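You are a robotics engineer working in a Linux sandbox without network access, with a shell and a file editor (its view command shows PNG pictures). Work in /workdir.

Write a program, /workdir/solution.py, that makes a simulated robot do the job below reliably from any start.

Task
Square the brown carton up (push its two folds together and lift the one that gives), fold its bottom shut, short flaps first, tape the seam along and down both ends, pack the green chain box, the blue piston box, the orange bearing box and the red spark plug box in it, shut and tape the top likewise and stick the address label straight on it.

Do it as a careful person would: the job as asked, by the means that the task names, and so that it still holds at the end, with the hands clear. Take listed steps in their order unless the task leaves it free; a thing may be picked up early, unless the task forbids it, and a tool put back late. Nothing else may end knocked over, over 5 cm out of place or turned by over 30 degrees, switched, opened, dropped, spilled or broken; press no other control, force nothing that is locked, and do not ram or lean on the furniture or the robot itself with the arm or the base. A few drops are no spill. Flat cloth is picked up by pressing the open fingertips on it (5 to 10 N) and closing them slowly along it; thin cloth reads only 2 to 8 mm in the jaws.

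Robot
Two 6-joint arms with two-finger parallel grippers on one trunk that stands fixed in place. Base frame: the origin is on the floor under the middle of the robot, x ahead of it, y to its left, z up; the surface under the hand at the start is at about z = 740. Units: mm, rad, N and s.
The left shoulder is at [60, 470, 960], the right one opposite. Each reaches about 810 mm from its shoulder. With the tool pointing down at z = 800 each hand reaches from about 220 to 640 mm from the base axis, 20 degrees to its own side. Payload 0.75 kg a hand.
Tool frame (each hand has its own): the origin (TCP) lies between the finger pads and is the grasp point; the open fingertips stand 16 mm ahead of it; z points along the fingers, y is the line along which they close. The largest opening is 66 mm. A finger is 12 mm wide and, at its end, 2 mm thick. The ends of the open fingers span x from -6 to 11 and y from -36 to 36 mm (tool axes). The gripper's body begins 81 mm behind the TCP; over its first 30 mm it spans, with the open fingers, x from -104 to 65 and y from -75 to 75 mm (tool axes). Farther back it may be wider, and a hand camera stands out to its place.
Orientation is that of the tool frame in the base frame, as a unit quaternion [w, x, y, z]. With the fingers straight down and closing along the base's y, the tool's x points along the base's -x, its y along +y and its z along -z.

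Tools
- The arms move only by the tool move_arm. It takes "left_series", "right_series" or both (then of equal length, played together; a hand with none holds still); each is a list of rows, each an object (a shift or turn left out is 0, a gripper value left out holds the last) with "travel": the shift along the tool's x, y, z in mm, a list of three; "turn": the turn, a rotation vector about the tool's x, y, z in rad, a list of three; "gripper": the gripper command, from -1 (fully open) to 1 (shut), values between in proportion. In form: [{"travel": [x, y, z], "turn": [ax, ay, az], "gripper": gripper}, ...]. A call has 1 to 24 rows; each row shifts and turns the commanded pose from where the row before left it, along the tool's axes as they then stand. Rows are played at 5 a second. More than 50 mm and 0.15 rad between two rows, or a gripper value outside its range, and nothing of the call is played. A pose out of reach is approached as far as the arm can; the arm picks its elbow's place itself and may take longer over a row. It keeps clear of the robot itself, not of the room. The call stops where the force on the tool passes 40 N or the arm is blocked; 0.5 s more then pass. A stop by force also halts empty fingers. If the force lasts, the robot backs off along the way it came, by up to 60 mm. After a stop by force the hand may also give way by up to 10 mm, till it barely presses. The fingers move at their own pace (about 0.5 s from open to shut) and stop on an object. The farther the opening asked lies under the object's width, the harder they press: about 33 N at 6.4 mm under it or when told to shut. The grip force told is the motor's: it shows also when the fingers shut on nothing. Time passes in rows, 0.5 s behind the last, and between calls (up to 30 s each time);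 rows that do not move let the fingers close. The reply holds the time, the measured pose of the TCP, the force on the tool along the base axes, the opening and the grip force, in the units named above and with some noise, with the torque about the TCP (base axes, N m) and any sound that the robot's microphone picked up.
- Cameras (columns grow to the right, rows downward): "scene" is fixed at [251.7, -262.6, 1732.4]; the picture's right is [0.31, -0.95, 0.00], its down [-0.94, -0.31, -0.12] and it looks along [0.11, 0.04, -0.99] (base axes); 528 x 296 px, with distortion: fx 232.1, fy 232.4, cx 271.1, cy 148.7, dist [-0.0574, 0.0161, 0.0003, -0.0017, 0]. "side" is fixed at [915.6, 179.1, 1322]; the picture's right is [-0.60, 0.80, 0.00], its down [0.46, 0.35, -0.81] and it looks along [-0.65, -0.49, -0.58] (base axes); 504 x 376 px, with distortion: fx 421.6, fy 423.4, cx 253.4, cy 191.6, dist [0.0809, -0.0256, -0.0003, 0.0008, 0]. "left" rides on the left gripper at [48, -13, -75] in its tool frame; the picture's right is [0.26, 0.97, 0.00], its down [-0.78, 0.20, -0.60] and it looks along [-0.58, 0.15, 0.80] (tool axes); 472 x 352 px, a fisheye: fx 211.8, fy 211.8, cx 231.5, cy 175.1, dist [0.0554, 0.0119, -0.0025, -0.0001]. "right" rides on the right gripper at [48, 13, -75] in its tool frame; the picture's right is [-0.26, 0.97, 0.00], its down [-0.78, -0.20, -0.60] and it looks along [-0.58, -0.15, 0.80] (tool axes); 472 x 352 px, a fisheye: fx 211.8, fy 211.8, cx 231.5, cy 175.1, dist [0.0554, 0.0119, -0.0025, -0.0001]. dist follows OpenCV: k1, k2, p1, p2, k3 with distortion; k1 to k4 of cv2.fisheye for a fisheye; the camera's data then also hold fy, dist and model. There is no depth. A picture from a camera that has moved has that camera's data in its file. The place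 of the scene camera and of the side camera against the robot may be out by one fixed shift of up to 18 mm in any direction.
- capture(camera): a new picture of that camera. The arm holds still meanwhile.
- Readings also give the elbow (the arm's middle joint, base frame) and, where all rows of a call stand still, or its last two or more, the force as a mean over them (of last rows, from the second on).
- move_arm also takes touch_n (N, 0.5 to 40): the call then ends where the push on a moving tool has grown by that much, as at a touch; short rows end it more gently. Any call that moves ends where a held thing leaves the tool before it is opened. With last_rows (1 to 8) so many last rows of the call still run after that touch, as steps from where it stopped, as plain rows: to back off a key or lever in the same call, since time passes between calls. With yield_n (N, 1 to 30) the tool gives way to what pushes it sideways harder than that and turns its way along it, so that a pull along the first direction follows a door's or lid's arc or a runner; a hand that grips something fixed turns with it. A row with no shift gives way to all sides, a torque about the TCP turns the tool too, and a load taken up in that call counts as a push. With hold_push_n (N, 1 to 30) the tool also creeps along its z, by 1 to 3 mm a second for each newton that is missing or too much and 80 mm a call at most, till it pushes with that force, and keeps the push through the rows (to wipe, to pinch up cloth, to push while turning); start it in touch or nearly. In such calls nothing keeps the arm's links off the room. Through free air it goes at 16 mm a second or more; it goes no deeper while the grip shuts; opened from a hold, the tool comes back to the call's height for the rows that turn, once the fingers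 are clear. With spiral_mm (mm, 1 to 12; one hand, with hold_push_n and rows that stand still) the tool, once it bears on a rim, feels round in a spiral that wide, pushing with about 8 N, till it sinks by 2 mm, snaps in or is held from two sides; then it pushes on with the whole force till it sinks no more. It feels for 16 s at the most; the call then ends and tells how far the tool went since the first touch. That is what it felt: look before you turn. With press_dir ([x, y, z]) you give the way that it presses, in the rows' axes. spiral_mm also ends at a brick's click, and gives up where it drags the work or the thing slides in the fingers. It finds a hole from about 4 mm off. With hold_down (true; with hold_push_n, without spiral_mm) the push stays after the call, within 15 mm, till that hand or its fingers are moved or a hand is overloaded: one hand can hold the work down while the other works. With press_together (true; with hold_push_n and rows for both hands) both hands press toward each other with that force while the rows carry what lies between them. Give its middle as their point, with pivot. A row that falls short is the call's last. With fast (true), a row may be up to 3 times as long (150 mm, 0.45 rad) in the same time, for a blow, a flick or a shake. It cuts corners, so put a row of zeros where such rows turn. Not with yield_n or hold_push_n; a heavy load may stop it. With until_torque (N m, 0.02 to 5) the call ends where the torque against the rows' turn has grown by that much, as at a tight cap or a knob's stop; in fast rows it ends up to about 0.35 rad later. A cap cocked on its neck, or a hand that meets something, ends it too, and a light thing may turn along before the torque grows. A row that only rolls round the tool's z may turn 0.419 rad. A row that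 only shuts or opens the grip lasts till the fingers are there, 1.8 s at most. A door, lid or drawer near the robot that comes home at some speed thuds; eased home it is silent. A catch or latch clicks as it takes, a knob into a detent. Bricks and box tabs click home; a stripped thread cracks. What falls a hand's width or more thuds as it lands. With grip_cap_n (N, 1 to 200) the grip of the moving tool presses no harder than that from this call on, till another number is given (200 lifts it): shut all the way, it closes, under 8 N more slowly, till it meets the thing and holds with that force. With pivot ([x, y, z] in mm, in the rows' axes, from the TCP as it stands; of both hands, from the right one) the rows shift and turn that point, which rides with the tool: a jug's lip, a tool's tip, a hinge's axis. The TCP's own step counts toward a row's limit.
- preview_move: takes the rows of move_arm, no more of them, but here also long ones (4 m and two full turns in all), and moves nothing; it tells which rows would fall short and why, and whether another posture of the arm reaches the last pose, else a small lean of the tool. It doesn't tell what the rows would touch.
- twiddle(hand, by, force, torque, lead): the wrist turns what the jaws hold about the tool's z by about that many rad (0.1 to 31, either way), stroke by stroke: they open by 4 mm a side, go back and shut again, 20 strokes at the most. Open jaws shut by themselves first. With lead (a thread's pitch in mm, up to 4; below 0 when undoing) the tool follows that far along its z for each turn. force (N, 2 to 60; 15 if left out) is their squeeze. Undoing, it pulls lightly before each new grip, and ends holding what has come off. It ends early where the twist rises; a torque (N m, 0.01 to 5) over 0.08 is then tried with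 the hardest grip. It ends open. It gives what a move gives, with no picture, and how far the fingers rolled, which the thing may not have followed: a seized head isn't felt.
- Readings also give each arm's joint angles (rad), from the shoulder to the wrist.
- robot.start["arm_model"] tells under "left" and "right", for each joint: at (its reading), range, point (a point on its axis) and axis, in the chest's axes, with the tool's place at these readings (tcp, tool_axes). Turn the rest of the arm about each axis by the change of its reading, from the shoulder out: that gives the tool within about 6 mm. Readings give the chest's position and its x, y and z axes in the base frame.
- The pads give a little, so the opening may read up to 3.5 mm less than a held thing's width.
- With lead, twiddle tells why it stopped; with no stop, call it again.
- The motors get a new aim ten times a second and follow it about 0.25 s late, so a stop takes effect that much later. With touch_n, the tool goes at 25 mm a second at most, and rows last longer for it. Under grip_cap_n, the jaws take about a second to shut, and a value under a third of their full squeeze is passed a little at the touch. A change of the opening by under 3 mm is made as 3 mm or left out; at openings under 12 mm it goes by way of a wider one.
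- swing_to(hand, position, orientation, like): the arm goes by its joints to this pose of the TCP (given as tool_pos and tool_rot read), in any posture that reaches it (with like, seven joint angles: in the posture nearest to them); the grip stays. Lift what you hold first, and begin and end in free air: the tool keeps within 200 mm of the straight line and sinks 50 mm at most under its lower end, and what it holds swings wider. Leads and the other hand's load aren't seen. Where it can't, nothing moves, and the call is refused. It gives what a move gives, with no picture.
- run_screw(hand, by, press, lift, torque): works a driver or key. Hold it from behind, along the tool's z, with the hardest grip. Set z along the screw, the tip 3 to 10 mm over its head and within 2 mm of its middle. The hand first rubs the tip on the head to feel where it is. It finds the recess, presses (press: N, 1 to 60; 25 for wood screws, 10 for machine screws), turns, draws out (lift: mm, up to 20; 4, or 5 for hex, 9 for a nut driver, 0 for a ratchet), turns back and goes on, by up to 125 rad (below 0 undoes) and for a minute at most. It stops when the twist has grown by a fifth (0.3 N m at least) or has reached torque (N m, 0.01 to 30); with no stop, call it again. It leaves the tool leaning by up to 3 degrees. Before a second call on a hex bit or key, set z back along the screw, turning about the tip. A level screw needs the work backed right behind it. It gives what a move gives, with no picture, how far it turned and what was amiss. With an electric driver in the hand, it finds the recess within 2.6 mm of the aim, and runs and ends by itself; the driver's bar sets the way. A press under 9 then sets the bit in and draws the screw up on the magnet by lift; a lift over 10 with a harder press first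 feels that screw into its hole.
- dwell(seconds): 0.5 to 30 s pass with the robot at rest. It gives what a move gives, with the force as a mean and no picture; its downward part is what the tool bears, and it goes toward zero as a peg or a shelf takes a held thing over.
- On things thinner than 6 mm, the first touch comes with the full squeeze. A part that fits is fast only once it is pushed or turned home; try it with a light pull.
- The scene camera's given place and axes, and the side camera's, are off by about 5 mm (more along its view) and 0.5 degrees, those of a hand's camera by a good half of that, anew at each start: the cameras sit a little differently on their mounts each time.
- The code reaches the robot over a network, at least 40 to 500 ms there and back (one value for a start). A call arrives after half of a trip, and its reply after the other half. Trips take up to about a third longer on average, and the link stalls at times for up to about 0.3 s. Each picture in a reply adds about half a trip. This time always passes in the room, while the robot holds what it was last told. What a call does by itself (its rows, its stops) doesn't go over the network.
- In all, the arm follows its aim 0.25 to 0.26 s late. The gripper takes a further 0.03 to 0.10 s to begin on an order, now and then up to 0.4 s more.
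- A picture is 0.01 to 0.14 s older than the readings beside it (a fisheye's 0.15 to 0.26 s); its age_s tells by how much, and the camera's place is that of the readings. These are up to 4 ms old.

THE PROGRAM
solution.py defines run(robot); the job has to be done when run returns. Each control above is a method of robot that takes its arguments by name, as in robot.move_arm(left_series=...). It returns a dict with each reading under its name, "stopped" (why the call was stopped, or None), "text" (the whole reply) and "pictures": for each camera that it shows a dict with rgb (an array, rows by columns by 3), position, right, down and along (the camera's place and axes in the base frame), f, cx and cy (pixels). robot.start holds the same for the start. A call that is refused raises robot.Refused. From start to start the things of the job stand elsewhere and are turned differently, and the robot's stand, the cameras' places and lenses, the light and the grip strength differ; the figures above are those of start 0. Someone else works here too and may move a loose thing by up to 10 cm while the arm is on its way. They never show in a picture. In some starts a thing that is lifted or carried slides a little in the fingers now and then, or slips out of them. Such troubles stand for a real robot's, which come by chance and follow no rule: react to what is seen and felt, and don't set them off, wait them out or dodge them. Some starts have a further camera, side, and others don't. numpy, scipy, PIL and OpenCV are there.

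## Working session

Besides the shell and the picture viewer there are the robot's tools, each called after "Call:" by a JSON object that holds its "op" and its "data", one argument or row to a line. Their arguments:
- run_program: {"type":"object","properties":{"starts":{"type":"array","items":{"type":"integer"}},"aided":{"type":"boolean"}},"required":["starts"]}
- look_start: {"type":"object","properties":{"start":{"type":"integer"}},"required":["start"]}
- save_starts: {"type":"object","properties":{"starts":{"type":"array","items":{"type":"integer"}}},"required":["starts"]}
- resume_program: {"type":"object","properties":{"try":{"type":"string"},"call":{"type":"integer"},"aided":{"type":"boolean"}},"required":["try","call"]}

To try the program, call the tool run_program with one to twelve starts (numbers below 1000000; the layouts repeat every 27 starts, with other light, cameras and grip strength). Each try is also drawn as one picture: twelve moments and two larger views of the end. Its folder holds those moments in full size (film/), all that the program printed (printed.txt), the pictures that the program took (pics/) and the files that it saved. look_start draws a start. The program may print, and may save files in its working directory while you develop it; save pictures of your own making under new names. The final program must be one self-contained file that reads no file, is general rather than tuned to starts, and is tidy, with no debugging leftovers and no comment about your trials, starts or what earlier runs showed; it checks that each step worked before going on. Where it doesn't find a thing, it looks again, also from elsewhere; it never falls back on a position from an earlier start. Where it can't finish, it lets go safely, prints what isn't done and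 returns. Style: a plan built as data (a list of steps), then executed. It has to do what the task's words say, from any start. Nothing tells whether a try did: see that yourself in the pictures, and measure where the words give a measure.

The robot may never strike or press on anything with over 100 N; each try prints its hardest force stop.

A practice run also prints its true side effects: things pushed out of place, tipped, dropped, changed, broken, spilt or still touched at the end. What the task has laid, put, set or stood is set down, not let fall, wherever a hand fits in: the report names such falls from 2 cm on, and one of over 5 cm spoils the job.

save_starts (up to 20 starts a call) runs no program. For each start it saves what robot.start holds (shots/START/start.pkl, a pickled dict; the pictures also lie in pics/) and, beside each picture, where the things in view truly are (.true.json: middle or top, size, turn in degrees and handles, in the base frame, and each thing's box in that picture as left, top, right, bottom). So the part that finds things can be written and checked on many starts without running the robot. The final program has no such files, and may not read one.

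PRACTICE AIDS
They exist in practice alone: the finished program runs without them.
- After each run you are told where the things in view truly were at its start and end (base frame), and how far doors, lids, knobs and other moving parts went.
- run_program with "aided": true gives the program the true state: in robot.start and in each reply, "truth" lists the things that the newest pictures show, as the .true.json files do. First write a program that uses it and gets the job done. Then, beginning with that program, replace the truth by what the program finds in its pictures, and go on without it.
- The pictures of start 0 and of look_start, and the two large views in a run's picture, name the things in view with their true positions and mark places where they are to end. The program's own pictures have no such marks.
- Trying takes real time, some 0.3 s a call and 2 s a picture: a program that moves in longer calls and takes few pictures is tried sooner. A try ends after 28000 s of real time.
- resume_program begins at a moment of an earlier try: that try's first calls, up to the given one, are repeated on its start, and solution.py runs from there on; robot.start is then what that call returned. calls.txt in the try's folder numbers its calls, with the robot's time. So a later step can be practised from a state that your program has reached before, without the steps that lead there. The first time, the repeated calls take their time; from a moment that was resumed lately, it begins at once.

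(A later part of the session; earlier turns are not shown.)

```bash
cd /workdir; sed -n 1,380p dev/src/7_*.py
```

```text
# ---------------------------------------------------------------- steps: finding things and handling boxes

def level(T):
    """The pose on the table that lies under this one."""
    return on_table(*T[:2, 3], bearing(T[:3, 0]))


def station_at(edge):
    """Where the carton is to stand so that both arms reach it, if the table's front edge lies so far off."""
    beyond = max(0, edge - 292)
    return on_table(385 + beyond, -110 + 0.35 * beyond, 150 - 0.14 * beyond)


def survey(bench):
    """Calibrates both arms on pictures of the table, and finds everything on it."""
    views = bench.sweep()
    for arm in bench.arms:
        learn_camera(arm, views)
    calibration = Calibration(bench.arms, views)
    calibration.refine((12, 6, 3, 1.5))
    for thing in bench.loose:
        thing.find(views, taken=bench.taken(thing))
    calibration.refine((3, 2, 1.5, 1), [thing.solids()[0] for thing in bench.loose[1:] if thing.pose is not None])
    for arm in bench.arms:
        arm.aim = arm.reading + arm.zero
    bench.edge = table_edge(views)
    bench.spots = table_spots(views, bench.edge)
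    if not bench.leaflet.find(views):
        bench.leaflet.pose = on_table(bench.edge + 390, -140, 0)
    lost = [t for t in bench.loose if t.pose is None or not t.find(views, 15, bench.taken(t))]
    if lost:
        views = bench.sweep(50)
        for thing in lost:
            require(thing.find(views, taken=bench.taken(thing)), "the %s is not to be seen" % thing.name)
    bench.station = station_at(bench.edge)


def approach(bench, arm, thing, hold, distance):
    """Brings the open hand before a thing and makes sure of its place. hold() is the tool's pose in its frame."""
    for _ in range(4):
        grasp = hold()
        bench.travel({arm: back(thing.pose @ grasp, distance)}, OPEN)
        if bench.confirm(thing, [bench.rig.look(arm)]):
            return grasp
    raise Trouble("the %s does not stay in its place" % thing.name)


def holds(box, tilt, offset=0):
    """The ways to take a box from above, in its frame; its middle lies by the offset along the tool's x."""
    height = box.parts[0][1][2]
    for turn, sense in product(range(0, 360, box.period), (1, -1) if tilt else (1,)):
        toward = heading(turn)
        yield tip((max(5, height - 26) + tilt / 10) * Z - offset * toward, leaning(toward, tilt), x=sense * toward)


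def width_of(box):
    return 2 * box.parts[0][1][1]


def jaws_for(box):
    return min(OPEN, width_of(box) + 22)


def room_to_take(bench, arm, box, T):
    """How much room an arm has to take a box, or to leave it, with its tool at T."""
    way = [back(T, distance) for distance in (105, 0, 35, 70)] + [shift(T, 45 * Z)]
    room = ease(arm, way, bench.solids(box), jaws_for(box), Load())
    if room < 0:
        return room
    fingers = gaps(arm.balls(arm.solve(T), jaws_for(box))[:TIPS], bench.solids(box)[1:]).min()
    return min(room, 3 * fingers + 6)


def pick(bench, arm, box, hold):
    """Takes a box off the table."""
    grasp = approach(bench, arm, box, hold, 105)
    T = box.pose @ grasp
    bench.move({arm: back(T, 45)}, {arm: jaws_for(box)}, step=20, settle=0)
    bench.move({arm: T}, step=9)
    bench.grip({arm: 0})
    require(abs(arm.width - width_of(box)) < 5, "the hand did not get the " + box.name)
    bench.held[arm], arm.load = box, Load(filling(box.solids(inverse(grasp)), 14))
    box.grasp = shift(grasp, np.clip(arm.miss[2], -3, 6) * Z)
    bench.slide({arm: 45 * Z - 15 * T[:3, 2]})
    require(abs(arm.width - width_of(box)) < 5, "the %s slipped out of the hand" % box.name)


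def release(bench, arm, opening):
    bench.grip({arm: opening})
    arm.load = Load()
    bench.held.pop(arm, None)


def relay(bench, box, near, suits):
    """Moves a box, with whichever hand can, to the spot nearest to a point where it suits."""
    def plan(takes):
        takes = [(arm, hold) for arm, hold in takes if box in bench.held.values()
                 or room_to_take(bench, arm, box, box.pose @ hold) > 4]
        solids = bench.solids(box)[1:]
        spots = bench.spots[gaps(np.pad(bench.spots + 15 * Z, ((0, 0), (0, 1))), solids) > width_of(box) / 2 + 14]
        for spot in spots[np.argsort(norm(spots - near))]:
            for (arm, hold), swing in product(takes, (0, -30, 30, -70, 70)):
                lean = bearing(-hold[:3, 2] if hold[2, 2] > -0.99 else hold[:3, 0])
                place = on_table(*spot[:2], bearing(arm.shoulder - spot) + swing - lean)
                if (gaps(filling(box.solids(place), 14), solids).min() > 16
                        and room_to_take(bench, arm, box, place @ hold) > 10 and suits(place)):
                    return arm, hold, place
        raise Trouble("there is no place for the " + box.name)

    if box not in bench.held.values():
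        options = [(arm, hold) for tilt in (0, 20, 32, 42) for arm in bench.arms for hold in holds(box, tilt)]
        taker = plan(options)[0]
        pick(bench, taker, box, lambda: plan([option for option in options if option[0] is taker])[1])
    arm, hold, place = plan([(arm, box.grasp) for arm in bench.held])
    bench.travel({arm: shift(place @ hold, 45 * Z)})
    bench.move({arm: place @ hold}, step=9)
    require(abs(arm.width - width_of(box)) < 5, "the %s slipped out of the hand" % box.name)
    box.pose = level(arm.at @ inverse(hold))
    release(bench, arm, jaws_for(box))
    bench.move({arm: back(arm.goal, 70)}, step=18, settle=0)


def first_stand(bench):
    """Where the carton is stood up: the frame at the left end of its front wall."""
    return on_table(bench.station[0, 3] - 60, bench.station[1, 3] + 65, -90)


def clear_station(bench):
    """Moves boxes aside that lie where the carton is to be squared up or to stand."""
    zones = [solid(bench.station, (-LONG / 2, -SHORT / 2, -50), (LONG / 2, SHORT / 2, 99)),
             solid(first_stand(bench), (0, 0, -50), (310, SHORT, 99))]

    def room(box, T):
        return gaps(filling(box.solids(T), 8), zones).min()
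    boxes = list(bench.boxes.values())
    in_way = [box for box in boxes if room(box, box.pose) < 12]
    others = [box for box in boxes if box not in in_way]
    course = drag_course(bench, in_way, others)
    in_way += [box for box in others if obstructs(bench, course[-1], box)]
    zones += [bench.flat.solids(T)[0] for T in course]
    for box in sorted(in_way, key=lambda box: -box.place[1]):
        relay(bench, box, box.place + 60 * Y - 30 * X,
              lambda T: room(box, T) > 20 and not obstructs(bench, course[-1], box, T))


# ---------------------------------------------------------------- steps: squaring the carton up

def at_fold(flat, side, x, z, tilt, force=0, down=0):
    """Open fingertips against a fold of the flat carton; side is 1 for the fold that gives and -1 for the other."""
    outward = side * flat[:3, 0]
    T = tip(apply(flat, (x, 0, z)), leaning(outward, tilt), x=outward)
    return Aim(shift(T, 4 * T[:3, 0]), -force * outward - down * Z)


def squeezing(flat, sinks=(0, 0)):
    """The legs of both hands' ways that push the folds together and lift the one that gives."""
    def leg(z, tilt, x, height, force):
        return (at_fold(flat, -1, -100, z + sinks[0], tilt, force, force / 8),
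                at_fold(flat, 1, x, height + sinks[1], 20, force))

    def arc(angle, tilt, force):
        return leg(2 + tilt / 12, tilt, 100 + 140 * cos(angle), 140 * sin(angle) - 4, force)
    return [[leg(3, 20, 240, 8, 0)], [leg(3, 20, 240, 8, 20)], [leg(3, 20, 240, 21, 20), leg(3, 20, 237, 40, 20)],
            [arc(22, 20, 18), arc(30, 20, 15), arc(40, 20, 12)],
            [arc(50, 32, 7), arc(60, 45, 5), arc(75, 45, 5), arc(90, 45, 5)],
            [leg(6, 45, 150, 135, 0), leg(6, 45, 190, 135, 0)]]


def hooking(flat, shear=39):
    """The right hand's way under the upper bottom flap of the lying carton, and on up with it."""
    def hand(y, z, slope):
        T = pose((140 * cos(shear) + 5, y, z), axes(Y * cos(slope) - Z * sin(slope), x=X))
        return flat @ T
    top = 140 * sin(shear) + 2
    hook = [hand(-126, top + 50, 50), hand(-126, top + 13, 50), hand(-96, top + 14, 50)]
    return hook, [hand(-76, top + 42, 50), hand(-55, top + 72, 50)], [hand(-30, 262, 50), hand(-10, 272, 90)]


def workable(bench, flat, solids):
    """The least room that the hands have for squaring the carton and standing it up, if it lies so."""
    middle, near = apply(flat, (70, 0, 0))[0], apply(flat, [(-110, 0, 0), (250, 0, 0)])[:, 0].min()
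    if min(middle - 60, near - 42) < bench.edge:
        return -99
    legs = sum(squeezing(flat), [])
    rates = [lambda: ease(bench.left, [legs[0][0], legs[1][0], legs[-1][0]], solids, OPEN, Load()),
             lambda: ease(bench.right, [legs[i][1] for i in (0, 1, 3, 10)], solids, OPEN, Load()),
             lambda: ease(bench.right, sum(hooking(flat), []), solids, OPEN, Load()) + 4,
             lambda: gaps(filling(bench.flat.solids(flat), 20), solids[1:]).min() + 4,
             lambda: min(gaps(arm.balls(arm.solve(aim.pose), OPEN)[:TIPS], solids[1:]).min() - 6
                         for arm, aim in zip(bench.arms, legs[0]))]
    least = 99
    for rate in rates:
        least = min(least, rate())
        if least < 0:
            break
    return least


def obstructs(bench, flat, box, T=None):
    """Whether a box would be in the way of the hands that square the carton up."""
    return workable(bench, flat, FIXTURES + box.solids(T)) < 10


def drag_course(bench, gone=(), movable=()):
    """The cheapest course on which to drag the flat carton to where it can be worked on. Moving a box costs, too."""
    start, outline = bench.flat.pose, filling(bench.flat.solids(pose()), 20)
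    outline = outline[(np.abs(outline[:, :2] - (70, 0)) > (160, 110)).any(1)]
    middle, solids = apply(start, (70, 0, 0)), bench.solids(bench.flat, *gone)[1:]

    def askew(node):
        return max(0, abs(wrap(bench.flat.turn + 8 * node[2] + 88)) - 20)
    queue, done, fixed = [(0, (0, 0, 0), 0, [])], set(), bench.solids(bench.flat, *gone, *movable)
    while queue and len(done) < 9000:
        cost, node, _, course = heapq.heappop(queue)
        if not node:
            return course
        if node in done:
            continue
        done.add(node)
        T = shift(about(middle, rz(8 * node[2])) @ start, (20 * node[0], 20 * node[1], 0))
        if not askew(node) and workable(bench, T, fixed) >= 10:
            extra = 120 * sum(obstructs(bench, T, box) for box in movable)
            heapq.heappush(queue, (cost + extra, (), len(done), course + [T]))
        cost += 8 * max(0, 8 - gaps(moved(T, outline), solids).min()) - 2.5 * askew(node)
        for step in product((-1, 0, 1), repeat=3):
            following = tuple(np.add(node, step))
            if following not in done:
                entry = cost + 20 * norm(np.array(step)) + 2.5 * askew(following), following, len(done), course + [T]
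                heapq.heappush(queue, entry)
    raise Trouble("there is no place to square the carton up")


def find_flat(bench):
    views = bench.observe(apply(bench.flat.pose, (70, 0, 0)), bench.arms[::-1], 200)
    if not bench.flat.find(views, 130):
        bench.search(bench.flat)


def position_carton(bench):
    """Drags the flat carton under two fingertips until both hands can get at its folds."""
    arm, flat = bench.right, bench.flat
    for _ in range(5):
        find_flat(bench)
        if workable(bench, flat.pose, bench.solids(flat)) > 3:
            return
        course, solids = drag_course(bench), bench.solids(flat)
        presses = [tip((100, 0, 8), leaning(toward, tilt), x=sense * toward)
                   for tilt in (0, 15, 30) for toward in (X, -Y, -X, Y) for sense in (1, -1)]
        press = best(presses, lambda P: ease(arm, [T @ P for T in course], solids, OPEN), what="drag the carton")
        bench.travel({arm: shift(course[0] @ press, 35 * Z), bench.left: bench.resting(bench.left)}, OPEN)
        bench.move({arm: [course[0] @ press, Aim(course[0] @ press, -8 * Z)]})
        bench.move({arm: [Aim(T @ press, -8 * Z) for T in course]}, step=9, turn=0.06)
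        flat.pose = level(arm.at @ inverse(press))
        bench.slide({arm: 50 * Z})
    raise Trouble("the carton did not come to lie within reach")


def square_up(bench):
    """Pushes the two folds together and lifts the one that gives."""
    flat = bench.flat.pose

    def beside(z, down=0):
        return {arm: at_fold(flat, side, 70 + side * 182, z, 20, down=down) for arm, side in zip(bench.arms, (-1, 1))}
    bench.travel(beside(40), OPEN)
    bench.move(beside(0, 4), step=8)
    sinks = [np.clip(arm.miss[2] - 4.5, -7, 7) for arm in bench.arms]
    for number, leg in enumerate(squeezing(flat, sinks)):
        bench.move(dict(zip(bench.arms, map(list, zip(*leg)))), step=5 if number < 3 else 9)
        if number == 1:
            require((bench.left.miss - bench.right.miss) @ flat[:3, 0] < 22, "the fingertips slid over a fold")
    bench.slide({bench.left: 60 * Z - 40 * flat[:3, 0], bench.right: 50 * Z + 30 * flat[:3, 0]}, step=20, settle=0)
    bench.loose.remove(bench.flat)
    bench.locate([lying(flat, shear) for shear in (4, 30, 35, 39, 43, 48)])
    if bench.carton.shear < 20:
        bench.loose.append(bench.flat)
        bench.carton = None
        raise Trouble("the carton is still flat")


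def stand_up(bench):
    """Lifts the lying carton by a bottom flap and stands it on its top flaps."""
    arm, carton = bench.right, bench.carton
    flat = carton.pose @ inverse(lying(pose(), carton.shear).pose)
    hook, rise, lift = hooking(flat, carton.shear)
    bench.travel({arm: shift(hook[0], 15 * Z), bench.left: bench.resting(bench.left)}, OPEN)
    bench.move({arm: hook + rise}, step=13)
    bench.grip({arm: 0})
    bench.move({arm: lift[0]}, step=16)
    require(1 < arm.width < 5, "the hand did not get the flap")
    across = SHORT * heading(carton.shear)
    T = first_stand(bench) @ pose((LONG / 2 + 4, 0, 222) + across, axes(-Z, x=X))
    bench.move({arm: [lift[1], shift(T, 50 * Z), shift(T, 15 * Z)]}, step=20)
    bench.move({arm: shift(T, -4 * Z)}, step=6)
    require(1 < arm.width < 5, "the flap slipped out of the hand")
    bench.grip({arm: 40})
    bench.slide({arm: 70 * Z}, step=18, settle=0)
    standing = Carton(first_stand(bench) @ pose(LONG / 2 * X + across / 2))
    bench.locate(standing.varied(shear=(33, 38, 43, 48, 53)), 28)


def overfold_walls(bench):
    """Holds the long flaps, and bends the carton past square so that its creases stay square."""
    left, right = bench.arms
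    carton = bench.carton
    corner = carton.pose @ pose(-LONG / 2 * X - SHORT / 2 * heading(carton.shear))

    def hands(shear, rise):
        points = [(45, 0, 0), (LONG - 45, 0, 0) + SHORT * heading(shear)]
        return {arm: corner @ pose(point + (224 + rise) * Z, axes(leaning(side * X, 35), x=-side * X))
                for arm, point, side in zip(bench.arms, np.array(points), (-1, 1))}

    def course(*stages):
        return {arm: [hands(*stage)[arm] for stage in stages] for arm in bench.arms}
    bench.travel(hands(carton.shear, 60), 44)
    bench.move(hands(carton.shear, 0))
    bench.grip({left: 0, right: 0})
    require(all(1 < arm.width < 6 for arm in bench.arms), "the hands did not get the flaps")
    bench.move(course((carton.shear, 32), *[(shear, 32) for shear in (60, 75, 90, 105, 120, 135, 151)]), step=18)
    require(all(1 < arm.width < 6 for arm in bench.arms), "a flap slipped out of the hand")
    bench.move(course(*[(shear, 32) for shear in (140, 125, 110, 90)], (90, 0)), step=16)
    bench.grip({left: 30, right: 30})
    bench.slide({left: 55 * Z, right: 55 * Z}, step=18, settle=0)
    square = Carton(corner @ pose((LONG / 2, SHORT / 2, 0)))
    bench.locate(square.varied(shear=(66, 76, 84, 90, 96)))
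    require(bench.carton.shear > 70, "the carton sprang back")


def carry_to_station(bench):
    arm, carton = bench.right, bench.carton
    target = replace(carton, pose=bench.station @ pose(R=rz(180)))

    def course(sense):
        grasp = pose(51 * Z, axes(-Z, x=sense * X))
        start, end = carton.hinges()[0] @ grasp, target.hinges()[0] @ grasp
        return [shift(start, 60 * Z), start] + [shift(between(start, end, k), 20 * Z) for k in (0, 0.5, 1)] + [end]
    way = best([course(-1), course(1)], lambda way: ease(arm, way, bench.solids(carton)))
    bench.travel({arm: way[0], bench.left: bench.resting(bench.left)}, 40)
    bench.move({arm: way[1]})
    bench.grip({arm: 0})
    require(1 < arm.width < 6, "the hand did not get the flap")
    bench.move({arm: way[2:]}, step=14)
    bench.grip({arm: 30})
    bench.slide({arm: 65 * Z}, step=18, settle=0)
    bench.locate(replace(carton, pose=bench.station).varied(shear=(80, 85, 90)))


# ---------------------------------------------------------------- steps: folding flaps

# A stroke is a list of legs. A leg's rows give: the flap's angle, the fingertips' distance from the hinge and
# from the flap's outer face, the tilts of the left and the right hand, and the force on the flap.
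SPREADING = [[(0, 100, -40, 42, 20, 0)],
             [(0, 50, -36, 40, 20, 0), (-20, 52, -18, 38, 20, -3), (-40, 52, -8, 32, 20, -5),
              (-60, 52, -4, 30, 20, -7), (-78, 52, -2, 30, 20, -7)],
             [(-60, 52, -4, 30, 20, 0), (-40, 52, -8, 32, 20, 0), (-20, 55, -22, 38, 20, 0), (0, 100, -20, 42, 20, 0)]]
TUCKING = [[(0, 100, 30, 30, 5, 0)],
           [(0, 56, 30, 30, 20, 0), (0, 56, 10, 30, 28, 0), (25, 56, 8, 30, 28, 4), (50, 54, 6, 25, 22, 4),
            (75, 50, 4, 20, 12, 6), (100, 46, 2, 15, 4, 6), (120, 46, 2, 12, 0, 6), (140, 48, 2, 10, 0, 6),
            (158, 48, 2, 8, 0, 6)],
           [(140, 48, 6, 10, 0, 0), (120, 46, 6, 12, 0, 0), (100, 46, 6, 15, 0, 0), (75, 50, 8, 20, 0, 0),
            (20, 110, 0, 25, -5, 0)]]
SHUTTING = [[(-45, 110, 5, 42, 30, 0)],
            [(-62, 85, 5, 40, 30, 0), (-62, 70, 0, 40, 30, 0), (-30, 56, 10, 40, 30, 3), (0, 56, 8, 40, 30, 3),
             (25, 56, 8, 40, 30, 6), (50, 56, 6, 40, 30, 6), (70, 56, 4, 40, 30, 9), (90, 54, 3, 40, 30, 9)],
            [(60, 50, 8, 40, 30, 0), (30, 56, 25, 40, 30, 0), (0, 100, 25, 40, 30, 0)]]


def stroke(bench, legs, long):
    """Folds two opposite flaps at once, one with each hand, so that their forces cancel."""
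    hinges = bench.carton.hinges()[0 if long else 1::2]

    def aim(arm, hinge, angle, reach, gap, left_tilt, right_tilt, force):
        flap, tilt = hinge @ pose(R=rx(-angle)), left_tilt if arm is bench.left else right_tilt
        toward = rz(32 if long and arm is bench.left else 0) @ -hinge[:3, 1]
        sideways = bench.carton.across * (0.55 * ramp(angle, 110, 40) if arm is bench.right and not long else 0)
        poses = (tip(apply(flap, (0, -gap, reach)), leaning(toward, tilt + more) - sideways, x=-toward)
                 for more in (0, 3, 6, 10, 15, 20))
        return Aim(best(poses, lambda T: ease(arm, T, FIXTURES), 8, "fold the flaps"), force * flap[:3, 1])

    def ways(leg):
        return {arm: [aim(arm, hinge, *row) for row in leg] for arm, hinge in zip(bench.arms, hinges)}
```

```bash
cd /workdir; sed -n 381,740p dev/src/7_*.py; cat dev/src/8_*.py
```

```text
    bench.travel(ways(legs[0]), 0)
    bench.move(ways(legs[1]), step=11)
    misses = [norm(arm.miss) for arm in bench.arms]
    bench.move(ways(legs[2]), step=16, settle=0)
    return max(misses)


def spread_long_flaps(bench):
    stroke(bench, SPREADING, long=True)
    bench.locate(bench.carton.varied(long=(-5, -25, -40, -48, -56)))
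    require(bench.carton.long < -20, "the long flaps did not stay open")


def fold_short_flaps(bench):
    stroke(bench, TUCKING, long=False)
    bench.locate(replace(bench.carton, shear=88).varied(short=(20, 60, 80, 90, 100)))
    require(bench.carton.short > 70, "the short flaps did not stay down")


def fold_long_flaps(bench):
    stroke(bench, SHUTTING, long=True)
    bench.locate(replace(bench.carton, shear=90).varied(long=(10, 35, 45, 52, 60)))
    require(bench.carton.long > 30, "the long flaps did not fold over")


# ---------------------------------------------------------------- steps: taping

GUN_GRASP = pose((-52, -18, 29), axes(-Z, x=X))
GUN_HANGING = pose((-65.4, -20.3, 25.3), ry(-50) @ axes(-Z, x=X))  # the tool, once the handle rests on the palm
ROLLER = np.array([141.5, -50.5, 29])

# The roller's course: its place along the seam and over the rim, the gun's slope, and the push along and upward.
HOVER = [(-128, 28, -12, 0, 0)]
FAR_END = [[(-135, -28, -12, 0, 0), (-116, -28, -12, 0, 0), (-96, -24, -12, 6, 1)], [(-96, 8, -12, 6, 2)]]
FAR_CORNER = [(-100, 24, -12, 4, 2), (-106, 40, -12, 0, 1), (-96, 40, -10, 0, 0)]
SEAM = [[(-96, 20, -10, 0, -7)], [(-55, 18, -3, 2, -7)], [(-15, 18, 0, 2, -7)], [(25, 18, 0, 2, -7)]]
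NEAR_CORNER = [[(55, 18, 10, 1, -7), (86, 18, 25, 0, -7)], [(86, 17, 50, 0, -7), (86, 16, 72, 0, -8)],
               [(110, 16, 74, 0, -7)]]
NEAR_END = [[(128, 14, 76, 0, 0), (128, 7, 76, 0, 0)], [(118, 7, 76, 0, 0), (106, 10, 76, -5, 0)],
            [(106, -14, 76, -5, 0)]]
CUTTING = [[(112, -16, 55, -4, 0), (116, -24, 35, -4, 0), (130, -30, 25, 0, 0)],
           [(170, -20, 25, 0, 0), (185, 70, 20, 0, 0)]]


def take_gun(bench):
    arm, gun = bench.right, bench.gun
    if arm in bench.held:
        return

    def room(grasp):
        return ease(arm, [back(gun.pose @ grasp, distance) for distance in (280, 130, 0)], FIXTURES, OPEN)
    grasps = [GUN_GRASP @ pose(R=rz(twist)) for twist in (0, -4, 4, -8, 8, -12, 12)]
    grasp = approach(bench, arm, gun, lambda: best(grasps, room, 7, "take the tape gun"), 130)
    T = gun.pose @ grasp
    bench.move({arm: [back(T, 50), T]}, step=14)
    bench.grip({arm: 0})
    require(17 < arm.width < 26, "the hand did not get the tape gun")
    bench.gun_place = gun.pose if bench.gun_place is None else bench.gun_place
    held = inverse(GUN_HANGING)
    bench.held[arm] = gun
    arm.load = Load(filling(gun.solids(held)), 3.5, apply(held, (20, -5, 29)), apply(held, ROLLER))
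    bench.slide({arm: 280 * Z}, step=15, settle=3)
    require(17 < arm.width < 26, "the tape gun slipped out of the hand")


def rolling(carton, rows, side=0):
    """The right hand's aims for rows of the roller's course."""
    aims = []
    for x, z, slope, along, upward in rows:
        handle = Z * cos(slope) + carton.along * sin(slope)
        R = axes(carton.across, x=-handle)
        aims.append(Aim(pose(carton.point(x, side, z) - R @ ROLLER, R) @ GUN_HANGING,
                        along * carton.along + upward * Z))
    return aims


def seam_in(view, carton):
    """The shut carton, shifted and turned onto the seam that a view from its end shows, bare or under tape."""
    poses = [carton.pose @ pose(y * Y, rz(turn)) for y, turn in product(np.arange(-16, 17), np.arange(-9, 9.5, 0.5))]

    def along(kind, y):
        line = [(x, y, carton.rim + 6) for x in range(-70, 96, 5)]
        return sample(view.looks(kind), view.project(np.array([apply(T, line) for T in poses]))).mean(1)
    band = along("orange", -21) + along("orange", 21) - along("orange", -27) - along("orange", 27)
    return replace(carton, pose=poses[(along("crack", 0) + band / 2).argmax()])


def steer(bench):
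    """The left hand's camera sees the seam and the roller: returns the track that brings the one over the other."""
    view, arm = bench.rig.look(bench.left), bench.right
    carton = seam_in(view, bench.carton)
    x, y, z = apply(inverse(carton.pose) @ arm.at, arm.load.nose)
    sides = np.arange(-70, 71)
    grid = apply(carton.pose, [[(x, side, z + rise) for side in sides] for rise in range(-4, 24, 2)])
    band = np.r_[-np.ones(12), np.ones(47), -np.ones(12)] / 47
    scores = np.convolve(sample(view.looks("orange"), view.project(grid)).mean(0), band, "same")
    print('      steer x%.0f z%.0f model %.0f seen %.0f k%.2f seam'%(x,z-carton.rim,y,sides[scores.argmax()],scores.max()),(inverse(bench.carton.pose)@carton.pose)[1,3].round(1),round(bearing(carton.along)-bearing(bench.carton.along),1))
    require(scores.max() > 0.25, "the tape gun's roller is not to be seen")
    return replace(carton, pose=shift(carton.pose, (y - sides[scores.argmax()]) * carton.across))


def tape_seam(bench):
    """Runs the tape up the far end, along the seam and down the near end, while the left hand holds the carton."""
    left, right = bench.arms
    carton, sounds = bench.carton, bench.rig.sounds

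    def on_seam(x, z, force=0):
        return Aim(tip(carton.point(x, 0, z), leaning(carton.along, 42), x=carton.along), -force * Z)

    def aside(toward):
        return [Aim(tip(carton.point(-30, y, z), leaning(toward, 50), x=-toward), -force * Z)
                for y, z, force in ((-80, 50, 0), (-50, 30, 0), (-50, 6, 0), (-50, 6, 15))]
    pressing = best([aside(rz(swing) @ -carton.across) for swing in (25, 32, 39, 46, 53)],
                    lambda way: ease(left, way, FIXTURES), what="hold the carton")
    bench.travel({left: on_seam(70, 90)}, OPEN)
    bench.move({left: [on_seam(70, 50), on_seam(70, 25, 10)]}, step=10, settle=0)
    bench.move({left: on_seam(70, 8, 18)}, {left: 50}, step=6)
    require(left.miss[2] < 12, "the long flaps did not go down")
    bench.carton = carton = replace(carton, long=90, short=90)
    bench.travel({right: rolling(carton, HOVER)})
    bench.move({right: rolling(steer(bench), HOVER)})
    track = steer(bench)
    sounds.clear()
    for leg in FAR_END:
        bench.move({right: rolling(track, leg)}, step=8)
    require("rip" in sounds, "the tape did not take on the far end")
    for leg in [FAR_CORNER, *SEAM]:
        bench.move({right: rolling(track, leg)}, step=8)
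        track = steer(bench)
    bench.move({left: on_seam(85, 35)}, step=10, settle=0)
    bench.slide({left: 20 * carton.along - 120 * carton.across}, grips={left: 0}, step=25, settle=0)
    bench.travel({left: pressing[0]}, 0)
    bench.move({left: pressing[1:]})
    for leg in NEAR_CORNER + NEAR_END:
        bench.move({right: rolling(track, leg, -3)}, step=8)
    for leg in CUTTING:
        bench.move({right: rolling(track, leg)}, step=12)
    bench.move({left: pressing[0]}, step=15, settle=0)
    bench.rest(left)


def return_gun(bench):
    arm, gun, home = bench.right, bench.gun, bench.gun_place

    def lowering(place):
        """The gun's nose meets the table first, and then its handle comes down."""
        return [shift(place @ about((140, 0, 0), ry(35 * (1 - k))) @ between(GUN_HANGING, GUN_GRASP, k),
                      3 * k * Z - 6 * place[:3, 0]) for k in np.linspace(0, 1, 5)]
    take_gun(bench)
    places = [home @ pose(R=rz(twist)) for twist in (0, -4, 4, -8, 8, -12, 12)]
    place = best(places, lambda T: ease(arm, lowering(T), FIXTURES, load=Load()), 7, "put the tape gun down")
    way = lowering(place)
    bench.travel({arm: shift(way[0], 110 * Z)})
    bench.move({arm: way[0]}, step=15)
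    arm.load = arm.load._replace(weight=0)
    bench.move({arm: way[1:]})
    release(bench, arm, OPEN)
    gun.pose = place
    bench.slide({arm: 130 * Z}, step=22)
    bench.confirm(gun, [bench.rig.look(arm)])
    far, turn = apart(home, gun.pose)
    require(far < 32 and turn < 0.4, "the tape gun does not lie where it was")


def inspect_tape(bench):
    """Looks at the carton from both ends, and makes sure that the tape runs along the seam and down the ends."""
    carton = bench.carton
    views = [view for arm, end in ((bench.right, -1), (bench.left, 1))
             for view in bench.observe(carton.point(end * 100, 0, 0), [arm], 150, bearing(end * carton.along))]
    bench.carton = carton = likeliest(views, [carton], 25, 8)[0]
    parts = {"the far end": ([(-104, z) for z in range(-28, -5, 3)], views[:1]),
             "the seam": ([(x, 6) for x in range(-92, 93, 4)], views),
             "the near end": ([(104, z) for z in range(-28, -5, 3)], views[1:])}
    tape_cover(views, carton)
    for name, (course, seeing) in parts.items():
        grid = np.array([[carton.point(x, y, z) for y in range(-16, 17, 2)] for x, z in course])
        cover = np.max([sample(view.looks("orange"), view.project(grid)).mean(1) for view in seeing], 0)
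        require(np.sum(cover < 0.3) < 2, "tape is missing on " + name)


# ---------------------------------------------------------------- steps: turning over, packing and labelling

def turn_over(bench):
    """Clamps the carton between a fingertip and two, lifts it and rolls it upright about the clamp."""
    left, right = bench.arms
    bench.locate([bench.carton], 25, 8)
    start = shift(bench.carton.pose, 106 * Z)
    high, end = shift(bench.station, 185 * Z) @ pose(R=rz(20)), shift(bench.station, 68 * Z)

    def roller(frame, roll, lead, gap=0):
        Q, slope = ry(-roll - lead), 30 * cos(roll)
        return frame @ tip((0, 74 + gap, 0), Q @ (-Y * cos(slope) - Z * sin(slope)), y=Q @ X)

    def room(lead):
        stages = [(start, 0), *[(high, roll) for roll in range(0, 181, 30)], (end, 180)]
        return ease(right, [roller(frame, roll, lead) for frame, roll in stages], FIXTURES, 60)
    lead = best((10, 18, 26), room, what="turn the carton over")

    def hands(frame, roll, force=0, gap=0):
        across, toward = frame[:3, 1], heading(90)
        pivot = tip(apply(frame, (0, -74 - gap, 0)), leaning(toward, 55), x=toward)
        return Aim(pivot, force * across), Aim(roller(frame, roll, lead, gap), -force * across)

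    def go(*stages, **manner):
        bench.move(dict(zip(bench.arms, map(list, zip(*[hands(*stage) for stage in stages])))), **manner)

    def clamped():
        span = apply(right.at, 16 * Z) - apply(left.at, 16 * Z)
        return abs(norm(span) - 148) < 14
    first = hands(shift(start, 15 * Z), 0, gap=45)
    left.opening = 0
    bench.travel({left: first[0]}, 0)
    bench.travel({right: first[1]}, 60)
    go((start, 0, 0, 20), (start, 0), (start, 0, 10), step=10, settle=2)
    go((shift(start, 60 * Z), 0, 10), (high, 0, 10), step=10)
    require(clamped(), "the hands did not get the carton between them")
    go(*[(high, roll, 10) for roll in range(15, 181, 15)], step=10)
    require(clamped(), "the carton slipped out from between the hands")
    go((shift(end, 50 * Z), 180, 10), (end, 180, 10), step=10)
    go((end, 180, 0), (shift(end, 10 * Z), 180, 0, 40), step=12, settle=0)
    bench.locate(Carton(bench.station, rim=ON_BOTTOM).varied(shear=(86, 90, 94)), 25, 8)


def push_carton(bench, offset):
    """Pushes the open carton, from inside, to stand at an offset from the station."""
    arm = bench.right
    for _ in range(3):
        carton, target = bench.carton, shift(bench.station, offset)
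        if norm(carton.pose[:3, 3] - target[:3, 3]) < 14 and apart(carton.pose, target)[1] < 0.12:
            return
        side = np.sign((target[:3, 3] - carton.pose[:3, 3]) @ carton.across)

        def course(sense):
            def hand(T, y, z):
                return T @ tip((0, side * y, z), leaning(-side * Y, 6), x=sense * Y)
            return [hand(carton.pose, 57, 175), hand(carton.pose, 57, 78), hand(carton.pose, 66, 78),
                    hand(target, 66, 78), hand(target, 57, 78), hand(target, 57, 175)]
        way = best([course(side), course(-side)], lambda way: ease(arm, way, bench.solids(carton), OPEN))
        bench.travel({arm: way[0]}, OPEN)
        bench.move({arm: way[1:3]}, step=14, settle=0)
        bench.move({arm: way[3:5]}, step=9)
        bench.move({arm: way[5]}, step=20, settle=0)
        bench.locate([replace(carton, pose=target)], 25, 8)
    raise Trouble("the carton did not go where it was pushed")


def pack(bench, name, turns, x, offset, floor):
    """Sets a box into the carton, its middle at x, with the tool's x axis at one of these turns."""
    arm, box = bench.right, bench.boxes[name]

    def taking(T):
        options = list(holds(box, 0, offset))
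        rates = [room_to_take(bench, arm, box, T @ hold) for hold in options]
        near = [abs(wrap(bearing((T @ hold)[:3, 0]) - bearing(arm.shoulder - T[:3, 3]))) for hold in options]
        return max(zip(rates, options, near), key=lambda option: min(option[0], 12) - option[2] / 100)[:2]

    def hold():
        room, grasp = taking(box.pose)
        require(room > 0, "the %s has come to lie out of reach" % name)
        return grasp

    def handy(T):
        column = np.vstack([filling(box.solids(shift(T, rise * Z)), 14) for rise in (50, 90, 130)])
        return min(taking(T)[0], gaps(column, bench.carton.solids()).min() - 6)
    if handy(box.pose) < 8:
        relay(bench, box, bench.station[:3, 3] + 60 * Y, lambda T: handy(T) > 14)
    pick(bench, arm, box, hold)
    carton, height = bench.carton, box.grasp[2, 3]
    options = [carton.pose @ pose((x, 0, floor + height + 3) - offset * heading(turn), axes(-Z, x=heading(turn)))
               for turn in turns]
    T = min((T for T in options if arm.solve(T) is not None), key=lambda T: np.abs(arm.solve(T) - arm.aim).sum())
    above = pose((*T[:2, 3], TABLE + 185 + height), T[:3, :3])
    bench.travel({arm: above})
    bench.move({arm: T})
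    require(abs(arm.width - width_of(box)) < 5, "the %s slipped out of the hand" % name)
    require(arm.miss[2] < 10, "the %s did not go down into its place" % name)
    release(bench, arm, width_of(box) + 10)
    bench.loose.remove(box)
    bench.move({arm: shift(above, -15 * Z)}, step=16, settle=0)
    bench.rig.look(arm)


def stick_label(bench):
    """Draws the label off its feeder with the left hand and lays it on the carton, where the right presses it on."""
    left, right = bench.arms
    label = bench.label
    bench.locate([bench.carton], 25, 8)
    carton = bench.carton

    def laying(grasp, x, z):
        return pose(carton.point(x, 0, z), carton.pose[:3, :3] @ rz(180) @ ry(-10) @ grasp[:3, :3])

    def dab(x, z, force=0):
        return Aim(tip(carton.point(x, 0, z), leaning(-carton.along, 15), x=carton.along), -force * Z)

    def room(grasp):
        T = label.pose @ grasp
        return min(ease(left, [back(T, 90), T], bench.solids(label), 24),
                   ease(left, [laying(grasp, 54, 80), laying(grasp, 54, 12)], bench.solids(carton), 0))
    while not bench.confirm(label, bench.observe(apply(label.pose, (-20, 0, 75)), [left], 130)):
        pass
    grasps = [pose((-57, 0, 77), rz(swing) @ axes(X * cos(30) - Z * sin(30), y=sense * Z))
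              for swing in (0, -15, 15, -30) for sense in (1, -1)]
    grasp = best(grasps, room, what="take the label")
    T, inward = label.pose @ grasp, label.pose[:3, 0]
    bench.travel({left: back(T, 90)}, OPEN)
    require(replace(label).find([bench.rig.look(left)], 25), "the label is no longer where it was")
    bench.move({left: shift(T, 3 * Z - 50 * inward)}, {left: 24}, step=15)
    bench.move({left: T}, step=10)
    bench.grip({left: 0})
    bench.move({left: [shift(T, rise * Z - out * inward) for rise, out in ((15, 30), (75, 90), (150, 90))]}, step=8)
    bench.rig.look(left)
    bench.travel({left: laying(grasp, 54, 86)})
    bench.rig.look(left)
    bench.move({left: laying(grasp, 54, 12)}, step=8)
    bench.travel({right: dab(-35, 56)}, 45)
    bench.rig.look(right)
    bench.move({right: [dab(-35, 6), dab(-35, 6, 8)]}, step=10, settle=3)
    bench.grip({left: 12})
    bench.move({left: laying(grasp, 94, 18)}, step=6, settle=0)
    bench.slide({left: 40 * carton.along + 80 * Z}, step=20, settle=0)
    bench.rest(left)
    for x in (-50, -15, 10, 30, 48):
        bench.move({right: [shift(right.goal, 14 * Z), dab(x, 20), dab(x, 6, 8)]}, step=10, settle=2)
    bench.slide({right: 60 * Z}, step=20, settle=0)
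    bench.locate([carton], 25, 8)


def clear_hands(bench):
    bench.rest(*bench.arms)


# ---------------------------------------------------------------- steps: recovering

def withdraw(bench):
    """After a mishap: notes what has left the hands, lets go of card, backs off and puts a held box down."""
    for arm, thing in list(bench.held.items()):
        if arm.width < 10:
            thing.pose = on_table(*apply(arm.at, arm.load.balls[:, :3].mean(0))[:2], thing.turn)
            release(bench, arm, 30)
    bench.move({arm: arm.at for arm in bench.arms}, settle=0)
    bench.grip({arm: min(OPEN, arm.width + 20) for arm in bench.arms if arm not in bench.held})
    for arm in bench.arms:
        T = arm.goal
        home = unit((arm.shoulder - T[:3, 3]) * [1, 1, 0])
        ways = [shift(T, rise * Z + out * home) for rise, out in ((90, 0), (90, 30), (60, 40), (30, 50))]
        way = next((way for way in ways if ease(arm, [T, way], FIXTURES[1:]) > -1), None)
        if way is not None and T[2, 3] < TABLE + 300 + 150 * (arm in bench.held):
            bench.move({arm: way}, step=15, settle=0)
    bench.rest(*[arm for arm in bench.arms if arm not in bench.held])
    for box in [thing for thing in bench.held.values() if thing is not bench.gun]:
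        relay(bench, box, box.place, lambda T: True)


def refind_carton(bench):
    if bench.carton:
        bench.locate([bench.carton], 25, 8, [arm for arm in bench.arms[::-1] if arm not in bench.held])


# ---------------------------------------------------------------- the plan

# After a mishap in a step, the work is taken up again so many steps back.
Step = namedtuple("Step", "what action arguments back", defaults=[(), 0])
TRIES = 3


def closing(side):
    return [Step("fold the %s short flaps" % side, fold_short_flaps),
            Step("fold the %s long flaps" % side, fold_long_flaps),
            Step("take the tape gun for the " + side, take_gun),
            Step("tape the %s seam" % side, tape_seam, back=1),
            Step("put the tape gun back after the " + side, return_gun),
            Step("inspect the %s tape" % side, inspect_tape, back=3)]


PLAN = [Step("find the things", survey),
        Step("clear a place to work", clear_station),
        Step("bring the flat carton within reach", position_carton),
        Step("square the carton up", square_up, back=1),
        Step("stand it on its top flaps", stand_up),
        Step("bend it past square", overfold_walls),
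        Step("carry it to the work place", carry_to_station),
        Step("spread the bottom long flaps", spread_long_flaps),
        *closing("bottom"),
        Step("turn the carton upright", turn_over),
        Step("spread the top long flaps", spread_long_flaps),
        Step("push the carton aside", push_carton, [(-25, -150, 0)]),
        Step("pack the orange bearing box", pack, ["orange bearing box", [0], 43, 13, 8]),
        Step("pack the blue piston box", pack, ["blue piston box", [180], -14, -6, 8]),
        Step("pack the green chain box", pack, ["green chain box", [90, 270], -3, 0, 50]),
        Step("pack the red spark plug box", pack, ["red spark plug box", [90, 270], -2, 0, 72]),
        Step("push the carton back", push_carton, [(0, 0, 0)]),
        *closing("top"),
        Step("stick the address label on", stick_label),
        Step("take the hands clear", clear_hands)]


def attempt(bench, step):
    """Carries a step out, and tells whether it worked."""
    try:
        step.action(bench, *step.arguments)
    except (Trouble, bench.rig.robot.Refused) as trouble:
        print("Could not %s: %s." % (step.what, trouble))
        return False
    return True


def execute(bench, plan):
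    """Works through the plan, and returns the steps that are left undone."""
    done, failures = 0, Counter()
    while done < len(plan) and failures[done] < TRIES:
        if attempt(bench, plan[done]):
            done += 1
            continue
        failures[done] += 1
        any(attempt(bench, Step("back off", withdraw)) for _ in range(TRIES))
        if failures[done] < TRIES:
            attempt(bench, Step("find the carton again", refind_carton))
            done -= plan[done].back
    if bench.gun in bench.held.values():
        attempt(bench, Step("put the tape gun back", return_gun))
        attempt(bench, Step("take the hands clear", clear_hands))
    return plan[done:]


def run(robot):
    undone = execute(Bench(robot), PLAN)
    print("Not done: %s." % "; ".join(step.what for step in undone) if undone else "The carton is packed and labelled.")
```

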